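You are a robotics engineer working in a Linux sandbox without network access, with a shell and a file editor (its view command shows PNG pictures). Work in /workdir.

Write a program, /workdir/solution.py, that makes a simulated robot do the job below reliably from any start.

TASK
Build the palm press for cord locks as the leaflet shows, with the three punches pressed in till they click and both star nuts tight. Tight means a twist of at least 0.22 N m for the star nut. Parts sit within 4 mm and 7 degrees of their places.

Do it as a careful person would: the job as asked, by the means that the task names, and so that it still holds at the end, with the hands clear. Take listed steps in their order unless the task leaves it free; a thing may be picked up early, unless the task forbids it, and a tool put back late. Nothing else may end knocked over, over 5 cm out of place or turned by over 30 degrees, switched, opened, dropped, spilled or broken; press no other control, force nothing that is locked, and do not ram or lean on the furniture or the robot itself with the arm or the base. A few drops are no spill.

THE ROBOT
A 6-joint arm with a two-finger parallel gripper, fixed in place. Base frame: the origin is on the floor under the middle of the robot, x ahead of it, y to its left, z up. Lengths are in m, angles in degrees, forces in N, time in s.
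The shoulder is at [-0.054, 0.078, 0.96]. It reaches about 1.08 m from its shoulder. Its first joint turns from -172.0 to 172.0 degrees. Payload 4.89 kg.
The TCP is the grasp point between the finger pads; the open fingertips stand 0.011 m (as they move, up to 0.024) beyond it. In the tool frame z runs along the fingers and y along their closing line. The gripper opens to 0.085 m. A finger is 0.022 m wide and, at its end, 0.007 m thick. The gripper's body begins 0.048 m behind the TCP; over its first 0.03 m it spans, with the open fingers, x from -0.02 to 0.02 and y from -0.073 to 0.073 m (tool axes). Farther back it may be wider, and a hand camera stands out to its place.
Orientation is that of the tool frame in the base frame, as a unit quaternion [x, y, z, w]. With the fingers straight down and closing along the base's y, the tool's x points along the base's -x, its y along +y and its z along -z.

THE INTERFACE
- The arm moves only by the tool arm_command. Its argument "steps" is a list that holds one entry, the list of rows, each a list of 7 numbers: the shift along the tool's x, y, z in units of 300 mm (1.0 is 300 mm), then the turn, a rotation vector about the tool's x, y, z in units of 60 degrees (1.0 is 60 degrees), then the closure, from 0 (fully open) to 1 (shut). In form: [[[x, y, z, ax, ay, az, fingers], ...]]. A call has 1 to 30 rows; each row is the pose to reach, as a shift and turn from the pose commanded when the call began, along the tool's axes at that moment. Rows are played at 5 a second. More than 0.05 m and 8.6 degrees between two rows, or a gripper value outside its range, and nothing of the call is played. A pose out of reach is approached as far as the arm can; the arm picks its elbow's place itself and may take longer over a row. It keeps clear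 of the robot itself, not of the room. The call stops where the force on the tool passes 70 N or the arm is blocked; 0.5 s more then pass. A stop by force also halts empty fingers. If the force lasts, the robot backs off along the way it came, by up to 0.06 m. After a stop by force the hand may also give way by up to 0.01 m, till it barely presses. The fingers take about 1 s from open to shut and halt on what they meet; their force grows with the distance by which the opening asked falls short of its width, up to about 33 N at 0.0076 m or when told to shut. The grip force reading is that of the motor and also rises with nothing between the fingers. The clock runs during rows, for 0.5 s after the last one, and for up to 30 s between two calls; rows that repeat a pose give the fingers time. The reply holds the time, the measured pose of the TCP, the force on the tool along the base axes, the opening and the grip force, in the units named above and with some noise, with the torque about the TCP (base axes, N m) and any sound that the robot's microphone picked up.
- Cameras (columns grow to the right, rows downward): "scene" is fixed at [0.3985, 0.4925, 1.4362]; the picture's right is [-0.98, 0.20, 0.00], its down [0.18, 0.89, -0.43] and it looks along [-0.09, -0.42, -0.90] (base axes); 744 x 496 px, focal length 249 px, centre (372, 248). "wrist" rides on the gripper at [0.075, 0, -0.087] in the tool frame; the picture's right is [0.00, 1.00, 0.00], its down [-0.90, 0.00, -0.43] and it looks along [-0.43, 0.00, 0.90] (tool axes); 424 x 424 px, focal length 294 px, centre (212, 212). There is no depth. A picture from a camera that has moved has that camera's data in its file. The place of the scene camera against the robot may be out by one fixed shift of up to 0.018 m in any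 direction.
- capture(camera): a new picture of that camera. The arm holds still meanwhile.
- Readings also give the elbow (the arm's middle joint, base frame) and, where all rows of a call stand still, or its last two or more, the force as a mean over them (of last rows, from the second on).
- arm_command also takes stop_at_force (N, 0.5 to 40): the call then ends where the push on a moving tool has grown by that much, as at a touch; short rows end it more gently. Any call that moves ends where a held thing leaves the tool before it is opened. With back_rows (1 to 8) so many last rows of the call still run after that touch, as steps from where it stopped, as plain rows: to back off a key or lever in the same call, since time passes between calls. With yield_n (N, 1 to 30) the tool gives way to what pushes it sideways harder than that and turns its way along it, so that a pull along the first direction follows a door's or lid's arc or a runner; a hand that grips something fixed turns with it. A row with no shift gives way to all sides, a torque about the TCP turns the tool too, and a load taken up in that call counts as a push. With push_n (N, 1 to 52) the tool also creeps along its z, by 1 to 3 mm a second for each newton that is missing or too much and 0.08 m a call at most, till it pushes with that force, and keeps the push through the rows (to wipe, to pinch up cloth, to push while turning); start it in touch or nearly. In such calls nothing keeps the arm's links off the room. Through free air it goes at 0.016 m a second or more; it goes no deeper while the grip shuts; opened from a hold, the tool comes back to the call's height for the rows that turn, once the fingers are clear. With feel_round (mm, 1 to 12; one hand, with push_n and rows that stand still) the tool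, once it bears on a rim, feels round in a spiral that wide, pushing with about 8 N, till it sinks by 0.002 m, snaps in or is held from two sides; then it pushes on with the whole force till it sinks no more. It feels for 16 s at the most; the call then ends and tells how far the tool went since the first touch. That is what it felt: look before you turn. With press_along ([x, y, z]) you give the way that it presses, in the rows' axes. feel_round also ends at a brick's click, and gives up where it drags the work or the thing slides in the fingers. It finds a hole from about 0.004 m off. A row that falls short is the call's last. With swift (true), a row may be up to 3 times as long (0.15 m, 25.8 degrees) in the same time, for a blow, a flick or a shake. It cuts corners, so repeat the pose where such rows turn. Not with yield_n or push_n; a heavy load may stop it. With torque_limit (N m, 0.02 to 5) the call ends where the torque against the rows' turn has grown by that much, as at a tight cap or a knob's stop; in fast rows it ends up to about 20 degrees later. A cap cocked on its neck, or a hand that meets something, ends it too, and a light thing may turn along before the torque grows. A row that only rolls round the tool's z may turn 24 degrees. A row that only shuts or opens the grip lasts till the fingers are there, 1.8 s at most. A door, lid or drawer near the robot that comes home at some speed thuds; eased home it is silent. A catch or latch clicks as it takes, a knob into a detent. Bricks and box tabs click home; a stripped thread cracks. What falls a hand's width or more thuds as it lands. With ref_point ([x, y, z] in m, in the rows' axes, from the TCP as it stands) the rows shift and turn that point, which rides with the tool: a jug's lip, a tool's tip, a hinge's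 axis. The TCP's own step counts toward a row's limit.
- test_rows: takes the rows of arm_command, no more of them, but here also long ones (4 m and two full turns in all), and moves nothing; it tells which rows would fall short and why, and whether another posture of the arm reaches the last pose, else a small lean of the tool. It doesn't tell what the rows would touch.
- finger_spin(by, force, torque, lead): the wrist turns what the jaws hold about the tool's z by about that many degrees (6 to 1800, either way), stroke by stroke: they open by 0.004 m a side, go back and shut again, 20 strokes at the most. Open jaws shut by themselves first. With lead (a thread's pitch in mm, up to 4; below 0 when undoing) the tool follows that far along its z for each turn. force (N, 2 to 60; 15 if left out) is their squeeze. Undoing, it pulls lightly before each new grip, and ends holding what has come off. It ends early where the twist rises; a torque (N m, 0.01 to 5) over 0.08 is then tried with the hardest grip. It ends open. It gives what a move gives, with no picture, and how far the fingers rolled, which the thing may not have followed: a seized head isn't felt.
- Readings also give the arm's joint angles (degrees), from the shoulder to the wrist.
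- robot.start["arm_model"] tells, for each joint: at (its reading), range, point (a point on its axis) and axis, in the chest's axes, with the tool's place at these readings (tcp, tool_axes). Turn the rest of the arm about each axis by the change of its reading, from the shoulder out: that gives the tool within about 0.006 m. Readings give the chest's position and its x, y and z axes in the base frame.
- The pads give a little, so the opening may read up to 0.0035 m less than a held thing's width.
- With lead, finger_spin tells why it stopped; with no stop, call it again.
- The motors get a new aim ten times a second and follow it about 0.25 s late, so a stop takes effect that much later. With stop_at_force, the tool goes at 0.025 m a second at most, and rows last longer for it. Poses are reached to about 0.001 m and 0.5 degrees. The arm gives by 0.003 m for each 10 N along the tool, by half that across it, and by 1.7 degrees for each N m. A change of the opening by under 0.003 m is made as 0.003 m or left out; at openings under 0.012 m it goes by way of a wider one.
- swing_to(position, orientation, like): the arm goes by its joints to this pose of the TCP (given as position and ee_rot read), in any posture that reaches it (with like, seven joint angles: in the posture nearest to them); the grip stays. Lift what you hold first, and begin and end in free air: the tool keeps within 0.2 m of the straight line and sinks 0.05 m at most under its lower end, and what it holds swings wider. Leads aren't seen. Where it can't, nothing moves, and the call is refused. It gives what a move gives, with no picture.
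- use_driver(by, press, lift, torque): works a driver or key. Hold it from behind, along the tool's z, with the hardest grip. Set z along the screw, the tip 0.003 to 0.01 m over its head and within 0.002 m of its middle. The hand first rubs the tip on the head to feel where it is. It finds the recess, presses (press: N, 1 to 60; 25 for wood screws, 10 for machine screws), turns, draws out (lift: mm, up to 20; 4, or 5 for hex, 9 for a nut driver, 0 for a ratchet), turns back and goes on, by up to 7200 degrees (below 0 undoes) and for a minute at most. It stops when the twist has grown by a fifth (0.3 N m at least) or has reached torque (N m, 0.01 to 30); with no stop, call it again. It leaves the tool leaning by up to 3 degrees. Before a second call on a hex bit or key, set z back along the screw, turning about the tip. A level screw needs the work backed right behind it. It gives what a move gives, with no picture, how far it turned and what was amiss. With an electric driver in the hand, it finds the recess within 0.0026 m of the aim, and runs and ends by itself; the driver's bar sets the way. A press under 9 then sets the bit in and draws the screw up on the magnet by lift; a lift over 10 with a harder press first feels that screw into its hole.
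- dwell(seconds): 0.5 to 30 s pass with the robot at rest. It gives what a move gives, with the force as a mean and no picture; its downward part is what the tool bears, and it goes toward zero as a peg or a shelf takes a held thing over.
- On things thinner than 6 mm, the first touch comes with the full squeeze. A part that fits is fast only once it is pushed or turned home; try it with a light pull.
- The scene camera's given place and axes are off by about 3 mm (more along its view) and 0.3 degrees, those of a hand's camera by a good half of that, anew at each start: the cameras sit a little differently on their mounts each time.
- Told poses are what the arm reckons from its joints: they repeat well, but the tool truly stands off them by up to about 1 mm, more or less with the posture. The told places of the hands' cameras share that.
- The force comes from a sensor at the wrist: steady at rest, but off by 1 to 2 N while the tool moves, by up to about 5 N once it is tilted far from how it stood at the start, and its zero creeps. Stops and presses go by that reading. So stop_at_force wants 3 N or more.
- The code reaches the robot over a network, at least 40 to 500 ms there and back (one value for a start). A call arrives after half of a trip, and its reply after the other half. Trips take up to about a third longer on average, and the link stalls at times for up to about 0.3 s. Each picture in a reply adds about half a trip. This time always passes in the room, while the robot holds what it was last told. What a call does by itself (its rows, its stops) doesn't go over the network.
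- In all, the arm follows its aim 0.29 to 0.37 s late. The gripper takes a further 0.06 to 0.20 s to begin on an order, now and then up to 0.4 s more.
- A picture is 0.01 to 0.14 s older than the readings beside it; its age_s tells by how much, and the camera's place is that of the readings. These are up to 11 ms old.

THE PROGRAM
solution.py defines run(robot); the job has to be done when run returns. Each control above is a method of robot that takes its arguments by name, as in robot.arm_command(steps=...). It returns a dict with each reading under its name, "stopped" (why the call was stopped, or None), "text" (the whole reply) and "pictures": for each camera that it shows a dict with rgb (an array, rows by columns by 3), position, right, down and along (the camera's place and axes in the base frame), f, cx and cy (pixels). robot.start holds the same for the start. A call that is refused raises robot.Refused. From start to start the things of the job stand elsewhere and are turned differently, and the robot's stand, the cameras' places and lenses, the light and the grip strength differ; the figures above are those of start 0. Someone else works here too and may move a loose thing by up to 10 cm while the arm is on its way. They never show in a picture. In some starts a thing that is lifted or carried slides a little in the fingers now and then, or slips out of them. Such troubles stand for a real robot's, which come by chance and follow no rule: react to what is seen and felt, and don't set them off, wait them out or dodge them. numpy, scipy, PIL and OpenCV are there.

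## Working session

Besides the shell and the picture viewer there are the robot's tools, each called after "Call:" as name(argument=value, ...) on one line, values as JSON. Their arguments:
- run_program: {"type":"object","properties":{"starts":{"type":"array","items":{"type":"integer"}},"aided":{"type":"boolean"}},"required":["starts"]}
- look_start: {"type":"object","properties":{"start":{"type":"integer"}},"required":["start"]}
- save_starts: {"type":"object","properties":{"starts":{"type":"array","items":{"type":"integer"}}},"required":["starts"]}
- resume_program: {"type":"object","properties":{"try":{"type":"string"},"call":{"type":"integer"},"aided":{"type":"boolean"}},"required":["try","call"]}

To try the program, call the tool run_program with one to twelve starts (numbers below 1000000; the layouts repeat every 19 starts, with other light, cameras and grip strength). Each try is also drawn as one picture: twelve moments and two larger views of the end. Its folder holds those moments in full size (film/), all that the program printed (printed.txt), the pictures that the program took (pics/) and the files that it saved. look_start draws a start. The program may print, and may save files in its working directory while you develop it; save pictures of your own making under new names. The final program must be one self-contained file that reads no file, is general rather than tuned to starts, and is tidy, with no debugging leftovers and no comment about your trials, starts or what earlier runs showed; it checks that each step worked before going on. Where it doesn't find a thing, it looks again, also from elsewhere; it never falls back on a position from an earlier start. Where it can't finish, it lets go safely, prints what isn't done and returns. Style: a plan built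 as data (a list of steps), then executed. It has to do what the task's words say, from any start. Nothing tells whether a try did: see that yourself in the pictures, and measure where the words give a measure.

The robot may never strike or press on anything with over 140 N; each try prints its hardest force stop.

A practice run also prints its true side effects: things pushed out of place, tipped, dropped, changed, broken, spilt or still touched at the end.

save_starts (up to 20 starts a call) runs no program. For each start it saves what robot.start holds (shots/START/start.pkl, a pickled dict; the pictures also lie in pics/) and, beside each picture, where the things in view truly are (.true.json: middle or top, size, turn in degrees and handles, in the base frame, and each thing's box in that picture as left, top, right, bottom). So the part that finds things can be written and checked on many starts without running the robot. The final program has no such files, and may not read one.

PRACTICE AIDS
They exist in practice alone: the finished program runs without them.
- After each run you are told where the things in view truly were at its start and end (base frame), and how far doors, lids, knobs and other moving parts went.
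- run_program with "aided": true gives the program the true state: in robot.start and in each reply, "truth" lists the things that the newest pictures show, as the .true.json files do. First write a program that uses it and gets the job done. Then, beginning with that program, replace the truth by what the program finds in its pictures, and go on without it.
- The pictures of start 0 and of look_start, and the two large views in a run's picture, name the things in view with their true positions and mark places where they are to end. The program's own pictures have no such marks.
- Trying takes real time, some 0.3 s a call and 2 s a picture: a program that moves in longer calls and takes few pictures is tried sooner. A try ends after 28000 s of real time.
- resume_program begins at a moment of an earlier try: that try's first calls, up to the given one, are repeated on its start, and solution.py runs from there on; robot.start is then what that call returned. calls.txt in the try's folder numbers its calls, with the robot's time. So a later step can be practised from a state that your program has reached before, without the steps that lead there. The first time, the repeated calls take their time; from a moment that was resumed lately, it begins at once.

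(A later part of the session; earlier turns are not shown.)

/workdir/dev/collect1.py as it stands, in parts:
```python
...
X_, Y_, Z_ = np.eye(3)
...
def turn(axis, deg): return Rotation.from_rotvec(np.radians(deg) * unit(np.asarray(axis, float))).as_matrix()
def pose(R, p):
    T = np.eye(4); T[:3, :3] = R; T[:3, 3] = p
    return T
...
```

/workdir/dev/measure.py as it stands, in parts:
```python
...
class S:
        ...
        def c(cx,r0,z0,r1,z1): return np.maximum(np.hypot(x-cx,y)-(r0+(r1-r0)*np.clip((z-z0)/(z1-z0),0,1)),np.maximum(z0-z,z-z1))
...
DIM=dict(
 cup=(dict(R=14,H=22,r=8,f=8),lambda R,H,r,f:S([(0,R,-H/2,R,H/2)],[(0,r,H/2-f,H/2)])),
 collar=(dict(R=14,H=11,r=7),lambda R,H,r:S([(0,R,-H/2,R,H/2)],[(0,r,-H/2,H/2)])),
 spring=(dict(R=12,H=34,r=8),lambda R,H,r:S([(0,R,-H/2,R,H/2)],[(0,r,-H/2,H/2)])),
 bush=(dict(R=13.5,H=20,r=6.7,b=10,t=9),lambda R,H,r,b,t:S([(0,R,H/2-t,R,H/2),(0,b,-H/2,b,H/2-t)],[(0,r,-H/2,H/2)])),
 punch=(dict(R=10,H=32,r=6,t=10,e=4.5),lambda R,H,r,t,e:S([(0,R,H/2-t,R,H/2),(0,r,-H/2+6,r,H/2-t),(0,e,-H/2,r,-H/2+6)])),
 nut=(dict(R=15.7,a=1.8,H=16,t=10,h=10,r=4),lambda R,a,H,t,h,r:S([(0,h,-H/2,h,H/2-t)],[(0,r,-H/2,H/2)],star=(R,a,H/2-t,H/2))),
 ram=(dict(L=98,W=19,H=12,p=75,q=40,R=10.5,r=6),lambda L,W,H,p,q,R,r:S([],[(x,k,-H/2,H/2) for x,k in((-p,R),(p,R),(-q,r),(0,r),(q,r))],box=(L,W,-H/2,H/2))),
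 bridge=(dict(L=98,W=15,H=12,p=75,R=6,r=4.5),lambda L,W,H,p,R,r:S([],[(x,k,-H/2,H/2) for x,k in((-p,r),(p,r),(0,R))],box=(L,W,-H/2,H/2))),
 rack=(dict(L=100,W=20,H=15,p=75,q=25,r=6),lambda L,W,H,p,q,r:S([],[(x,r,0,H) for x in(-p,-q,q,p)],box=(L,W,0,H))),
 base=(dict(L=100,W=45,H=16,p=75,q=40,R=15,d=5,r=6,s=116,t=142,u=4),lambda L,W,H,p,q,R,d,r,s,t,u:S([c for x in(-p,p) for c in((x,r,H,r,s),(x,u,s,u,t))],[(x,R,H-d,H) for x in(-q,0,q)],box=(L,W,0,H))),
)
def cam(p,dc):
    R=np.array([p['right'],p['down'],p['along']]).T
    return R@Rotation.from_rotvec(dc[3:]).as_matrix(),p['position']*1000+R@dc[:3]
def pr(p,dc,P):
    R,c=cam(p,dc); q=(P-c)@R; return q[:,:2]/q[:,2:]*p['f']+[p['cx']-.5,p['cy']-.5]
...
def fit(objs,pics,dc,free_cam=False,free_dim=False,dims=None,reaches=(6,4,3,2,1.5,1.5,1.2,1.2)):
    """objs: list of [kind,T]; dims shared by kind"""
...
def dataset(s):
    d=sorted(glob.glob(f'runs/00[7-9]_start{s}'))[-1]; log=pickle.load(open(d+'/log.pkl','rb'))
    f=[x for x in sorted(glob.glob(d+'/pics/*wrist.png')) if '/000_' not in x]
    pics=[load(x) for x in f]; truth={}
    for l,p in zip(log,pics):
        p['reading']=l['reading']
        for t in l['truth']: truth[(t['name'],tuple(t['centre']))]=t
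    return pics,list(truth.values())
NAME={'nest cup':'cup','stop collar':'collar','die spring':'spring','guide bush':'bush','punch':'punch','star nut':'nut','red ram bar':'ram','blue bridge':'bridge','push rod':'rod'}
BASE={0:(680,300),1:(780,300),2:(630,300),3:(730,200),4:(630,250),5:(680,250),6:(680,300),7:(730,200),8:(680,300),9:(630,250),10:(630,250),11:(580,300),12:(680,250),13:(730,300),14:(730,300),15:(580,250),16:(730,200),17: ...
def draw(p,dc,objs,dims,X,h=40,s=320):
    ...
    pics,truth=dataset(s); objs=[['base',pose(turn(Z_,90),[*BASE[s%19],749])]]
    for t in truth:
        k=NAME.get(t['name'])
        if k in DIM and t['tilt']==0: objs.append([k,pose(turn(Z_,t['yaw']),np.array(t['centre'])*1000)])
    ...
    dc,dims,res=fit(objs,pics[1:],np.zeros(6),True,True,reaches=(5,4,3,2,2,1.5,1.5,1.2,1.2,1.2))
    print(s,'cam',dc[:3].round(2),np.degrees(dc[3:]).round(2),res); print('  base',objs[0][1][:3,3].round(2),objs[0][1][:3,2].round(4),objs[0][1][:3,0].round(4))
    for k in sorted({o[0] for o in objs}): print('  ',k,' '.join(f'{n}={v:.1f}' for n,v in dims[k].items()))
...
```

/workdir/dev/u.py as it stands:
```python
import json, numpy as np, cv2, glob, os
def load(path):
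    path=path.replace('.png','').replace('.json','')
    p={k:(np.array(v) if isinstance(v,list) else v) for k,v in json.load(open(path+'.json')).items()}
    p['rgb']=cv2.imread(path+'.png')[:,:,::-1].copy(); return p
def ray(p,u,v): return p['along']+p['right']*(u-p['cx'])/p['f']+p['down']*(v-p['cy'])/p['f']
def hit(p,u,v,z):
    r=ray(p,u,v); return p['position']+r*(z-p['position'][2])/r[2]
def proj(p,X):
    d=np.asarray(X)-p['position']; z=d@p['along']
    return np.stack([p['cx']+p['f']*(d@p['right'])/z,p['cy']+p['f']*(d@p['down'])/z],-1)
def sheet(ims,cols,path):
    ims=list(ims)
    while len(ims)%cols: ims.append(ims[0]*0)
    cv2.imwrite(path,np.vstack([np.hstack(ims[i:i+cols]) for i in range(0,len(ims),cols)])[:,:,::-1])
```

```bash
cd /workdir; python3 - <<'E'
s=open('dev/measure.py').read()
s=s.replace("L=100,W=45,H=16,p=75,q=40,R=15,d=5,r=6,s=116,t=142,u=4","L=100,W=45,H=18,p=78,q=40,R=14.5,d=7.5,r=6,s=117,t=142,u=4").replace("H=12,p=75,q=40,R=10.5","H=12,p=78,q=40,R=10.2").replace("p=75,R=6,r=4.5","p=78,R=6.5,r=4.5").replace("R=14,H=22,r=8,f=8","R=14,H=22,r=8,f=16").replace("R=15.7,a=1.8,H=16,t=10,h=10","R=16.5,a=1.8,H=16,t=11,h=10").replace("R=13.5,H=20,r=6.7,b=10,t=9","R=13.5,H=19.5,r=7.3,b=9.7,t=10").replace("R=14,H=11,r=7)","R=14.5,H=11,r=7.4)")
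s=s.replace("    for t in truth:\n        k=NAME","    objs.append(['rack',pose(turn(Z_,90),[BASE[s%19][0]+70,BASE[s%19][1]-245,749])])\n    for t in truth:\n        k=NAME")
s=s.replace("print('  base'","print('  rack',objs[1][1][:3,3].round(1)-objs[0][1][:3,3].round(1),[(o[0],o[1][2,3].round(1)) for o in objs[2:]]); print('  base'")
open('dev/measure.py','w').write(s)
E
(python3 dev/measure.py 22 31 > /tmp/a.txt & python3 dev/measure.py 33 29 > /tmp/b.txt; wait); cat /tmp/a.txt /tmp/b.txt | sed 's/np.float64//g' | grep -v -e '   ram' -e '   bridge' -e '   spring'; python3 - <<'E'
import sys; sys.path.insert(0,'dev')
from measure import *
objs,dc,dims=pickle.load(open('dev/fit29.pkl','rb'))
P=lambda n:load(f'runs/004_start10/pics/{n:03d}_wrist')
pics=[P(n) for n in (22,24,36,38,43,45,50,53,58,60,65,67,72,75,78)]
objs.append(['bush',pose(turn(Z_,200)@turn(Y_,68),[482,-6,752])]); objs.append(['nut',pose(turn(Z_,0),[548,-35,757])])
dc,dims,res=fit(objs,pics,np.zeros(6),True,True,dims=dims,reaches=(8,6,5,4,3,2,2,1.5,1.5,1.2,1.2,1.2))
print(dc,res)
for k in dims: print('  ',k,' '.join(f'{n}={v:.1f}' for n,v in dims[k].items()))
sheet([draw(P(n),dc,objs,dims,X,h,400) for n,X,h in ((75,[630,328,870],35),(75,[600,250,765],110),(67,[482,-6,752],40),(53,[548,-35,757],45),(58,[737,14,758],32),(78,[700,-70,800],70),(24,[496,440,760],70),(72,[700,80,760],70))],4,'view/a.png')
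E
```

```text
22 cam [-2.06  0.53 -0.69] [ 0.1  -0.06 -0.1 ] {'rack': 0.15, 'collar': 0.18, 'punch': 0.36, 'ram': 0.14, 'bush': 0.21, 'cup': 0.18, 'bridge': 0.14, 'base': 0.18, 'spring': 0.36}
  rack [  70.  -245.    -2.5] [('ram', (756.5)), ('bridge', (756.2)), ('cup', (761.4)), ('cup', (761.3)), ('cup', (761.4)), ('collar', (755.8)), ('spring', (768.8)), ('bush', (759.7)), ('collar', (755.6)), ('spring', (768.5)), ('bush', (759.6)), ('punch', (750.1)), ('punch', (749.8)), ('punch', (750.0))]
  base [729.86 200.07 752.9 ] [-0.001  -0.0021  1.    ] [-6.0e-04  1.0e+00  2.1e-03]
   base L=100.0 W=45.0 H=15.0 p=78.0 q=40.0 R=14.4 d=7.4 r=6.7 s=115.5 t=138.5 u=3.6
   bush R=13.3 H=18.5 r=7.5 b=9.6 t=10.1
   collar R=14.4 H=9.8 r=7.4
   cup R=13.9 H=20.5 r=8.2 f=17.5
   punch R=10.0 H=31.6 r=4.8 t=9.8 e=4.3
   rack L=100.0 W=20.1 H=15.3 p=75.0 q=25.0 r=6.5
31 cam [-0.89  1.74  2.52] [-0.12  0.1  -0.13] {'rack': 0.13, 'collar': 0.25, 'punch': 0.3, 'ram': 0.14, 'nut': 0.16, 'bush': 0.24, 'cup': 0.18, 'bridge': 0.17, 'base': 0.19, 'spring': 0.37}
  rack [  70.2 -245.1   -2.1] [('ram', (756.4)), ('bridge', (756.0)), ('cup', (761.3)), ('cup', (760.7)), ('cup', (752.0)), ('collar', (754.8)), ('spring', (767.5)), ('collar', (754.8)), ('spring', (767.3)), ('bush', (758.3)), ('punch', (750.4)), ('punch', (750.0)), ('nut', (757.2))]
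  base [679.25 249.98 752.36] [ 6.1e-03 -2.0e-04  1.0e+00] [-5.e-04  1.e+00  2.e-04]
   base L=100.2 W=45.0 H=15.0 p=78.1 q=40.0 R=14.3 d=7.3 r=6.7 s=114.9 t=138.7 u=3.5
   bush R=13.4 H=20.4 r=7.2 b=8.4 t=9.3
   collar R=14.4 H=9.6 r=7.2
   cup R=14.2 H=20.1 r=8.0 f=16.4
   nut R=16.5 a=1.7 H=16.5 t=10.7 h=9.5 r=3.7
   punch R=10.0 H=31.4 r=4.4 t=9.4 e=3.1
   rack L=100.1 W=20.1 H=15.2 p=75.0 q=25.0 r=6.4
33 cam [-0.93  0.68 -1.58] [-0.07 -0.03 -0.18] {'ram': 0.15, 'spring': 0.35, 'bridge': 0.14, 'nut': 0.13, 'collar': 0.15, 'punch': 0.29, 'cup': 0.18, 'bush': 0.21, 'base': 0.19, 'rack': 0.12}
  rack [  70.1 -245.1   -2.4] [('ram', (755.8)), ('bridge', (755.8)), ('cup', (761.0)), ('cup', (761.0)), ('collar', (755.3)), ('bush', (759.3)), ('collar', (755.3)), ('spring', (768.2)), ('punch', (749.7)), ('punch', (750.3)), ('punch', (759.2)), ('nut', (758.2))]
  base [730.65 300.66 752.52] [-0.002  -0.0018  1.    ] [-0.0015  1.      0.0018]
   base L=100.1 W=45.0 H=14.9 p=78.0 q=40.0 R=14.3 d=7.6 r=6.8 s=115.6 t=138.5 u=3.6
   bush R=13.2 H=19.0 r=7.5 b=9.6 t=10.2
   collar R=14.4 H=9.9 r=7.4
   cup R=14.0 H=20.2 r=8.1 f=15.2
   nut R=16.5 a=1.8 H=14.9 t=10.7 h=10.0 r=4.1
   punch R=9.9 H=31.9 r=5.3 t=10.0 e=4.0
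   rack L=100.0 W=20.1 H=15.6 p=75.0 q=25.0 r=6.5
29 cam [-1.03  0.62 -0.49] [-0.03 -0.24  0.06] {'ram': 0.15, 'spring': 0.35, 'bridge': 0.14, 'nut': 0.16, 'collar': 0.15, 'punch': 0.25, 'cup': 0.19, 'bush': 0.21, 'base': 0.18, 'rack': 0.13}
  rack [  69.8 -245.1   -2.4] [('ram', (755.6)), ('bridge', (755.6)), ('cup', (760.8)), ('cup', (752.2)), ('collar', (754.9)), ('spring', (767.5)), ('collar', (755.3)), ('spring', (767.4)), ('bush', (758.9)), ('punch', (749.2)), ('punch', (758.8)), ('punch', (749.5)), ('nut', (758.1))]
  base [630.41 250.12 752.11] [-3.e-04  2.e-04  1.e+00] [ 1.6e-03  1.0e+00 -2.0e-04]
   base L=99.9 W=45.0 H=15.4 p=77.9 q=40.0 R=14.4 d=7.6 r=6.8 s=116.1 t=138.1 u=3.9
   bush R=13.2 H=19.1 r=7.6 b=9.4 t=10.9
   collar R=14.3 H=9.8 r=7.6
   cup R=13.9 H=20.1 r=8.3 f=16.0
   nut R=16.5 a=1.9 H=14.7 t=10.9 h=10.0 r=4.1
   punch R=10.2 H=31.4 r=5.5 t=9.5 e=4.7
   rack L=100.0 W=20.0 H=15.7 p=75.0 q=25.0 r=6.7
[ 1.00249401e+01 -5.60799982e-01  9.80377662e-01  3.32192491e-03
 -3.37176921e-04  1.42831966e-03] {'collar': 0.23, 'cup': 0.29, 'nut': 0.23, 'spring': 0.36, 'ram': 0.16, 'punch': 0.36, 'rack': 0.18, 'bridge': 0.18, 'bush': 0.29, 'base': 0.19}
   cup R=13.9 H=20.6 r=8.0 f=15.0
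   collar R=14.4 H=10.1 r=7.2
   spring R=12.2 H=31.5 r=9.9
   bush R=13.4 H=18.5 r=7.4 b=9.6 t=9.2
   punch R=10.0 H=31.1 r=5.6 t=9.2 e=4.7
   nut R=16.5 a=1.8 H=15.7 t=10.8 h=8.6 r=3.7
   ram L=98.1 W=19.0 H=11.1 p=78.2 q=40.1 R=10.1 r=6.1
   bridge L=98.0 W=15.1 H=11.0 p=78.0 R=6.0 r=4.2
   rack L=100.3 W=20.0 H=15.5 p=75.1 q=25.1 r=6.2
   base L=100.1 W=45.3 H=14.6 p=78.1 q=40.1 R=14.3 d=7.0 r=6.5 s=115.2 t=136.9 u=3.7
```

View /workdir/view/a.png

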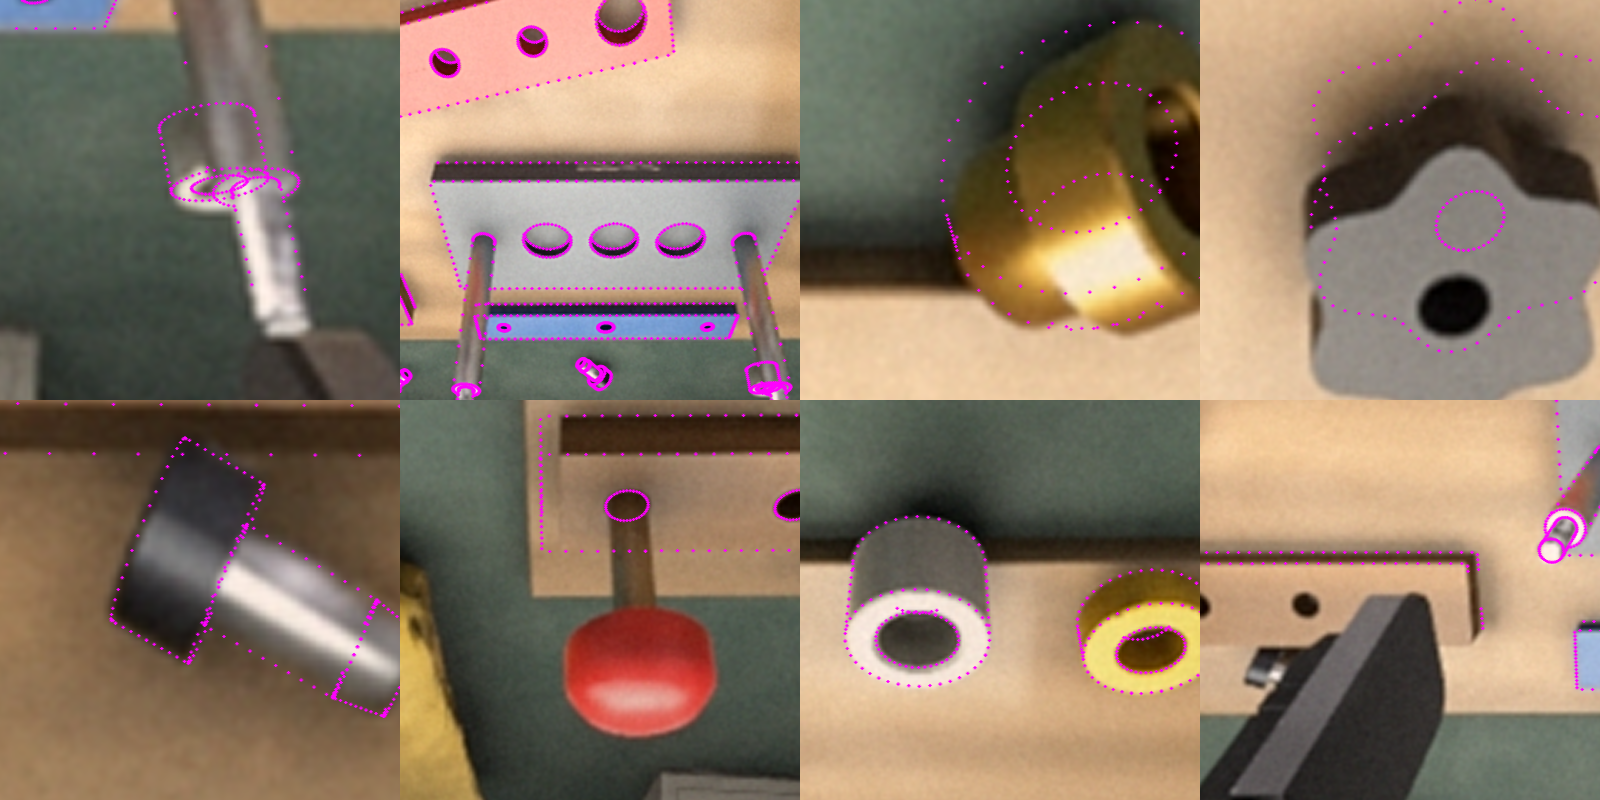

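```bash
cd /workdir
python3 - <<'E'
import sys; sys.path.insert(0,'dev')
from measure import *
def rod(R,a,b,c,d,r,k):
    s=S([(0,r,-43.5,r,43.5-k),(0,R,43.5-k,R,43.5-14),(0,R,43.5-14,a,43.5-9),(0,a,43.5-9,b,43.5-4.5),(0,b,43.5-4.5,c,43.5-1.5),(0,c,43.5-1.5,d,43.5)]); return s
class S2(S):
    def edges(s,eye):
        P,t=S.edges(s,eye); keep=np.ones(len(P),bool).reshape(-1,100); keep[1,40:80]=0; keep[2:,:80]=0; 
        return P[keep.ravel()],t[keep.ravel()]
def rod2(**k): s=rod(**k); s.__class__=S2; return s
DIM['rod']=(dict(R=19,a=17.5,b=13.5,c=8,d=2,r=6,k=25),rod2)
ims=[]
for s in (31,30,19,25):
    pics,truth=dataset(s); t=[t for t in truth if t['name']=='push rod'][0]; c=np.array(t['centre'])*1000
    dc=pickle.load(open('dev/fit31.pkl','rb'))[1] if s==31 else np.zeros(6)
    vs=[p for p in pics[1:] if (abs(pr(p,dc,c[None])[0]-[212,170])<[150,130]).all()]; vs.sort(key=lambda p:np.linalg.norm(p['position']*1000-c))
    objs=[['rod',pose(turn(Z_,t['yaw']+(90 if s==31 else 180))@turn(Y_,t['tilt']),c)]]
    if t['tilt']:
        p=vs[0]; im=p['rgb'].astype(float); m=(im[...,0]>2*im[...,1]); v,u=np.nonzero(m); uv=pr(p,dc,c[None])[0]; k=np.hypot(u-uv[0],v-uv[1])<60; h=hit(p,u[k].mean(),v[k].mean(),.759)*1000-c
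        objs[0][1]=pose(turn(Z_,np.degrees(np.arctan2(h[1],h[0])))@turn(Y_,79),c); print('az',np.degrees(np.arctan2(h[1],h[0])),t['yaw'])
    dc,dims,res=fit(objs,vs,dc,False,True,reaches=(6,5,4,3,2,2,1.5,1.5,1.5))
    print(s,c,objs[0][1][:3,3].round(1),objs[0][1][:3,2].round(3),' '.join(f'{n}={v:.1f}' for n,v in dims['rod'].items()))
    ims.append(draw(vs[0],dc,objs,dims,c,60,400))
sheet(ims,4,'view/a.png')
E
```

```text
az -91.27862055427433 -16.0
31 [ 645. -143.  754.] [ 644.6 -143.9  755.6] [-0.003 -0.984  0.177] R=19.2 a=19.0 b=16.1 c=12.1 d=3.8 r=4.1 k=24.8
az -146.56720767415428 119.0
30 [ 652. -124.  754.] [ 651.8 -122.9  751.5] [-0.803 -0.568  0.179] R=19.3 a=19.2 b=16.3 c=10.3 d=2.2 r=5.1 k=20.9
19 [648.   8. 792.] [649.2   8.7 795.3] [-0.01  -0.039  0.999] R=18.7 a=16.8 b=13.5 c=8.0 d=2.0 r=6.5 k=24.2
25 [604.  46. 792.] [604.3  45.8 796.7] [0.006 0.001 1.   ] R=18.6 a=18.5 b=13.5 c=8.0 d=2.0 r=6.0 k=23.1
```

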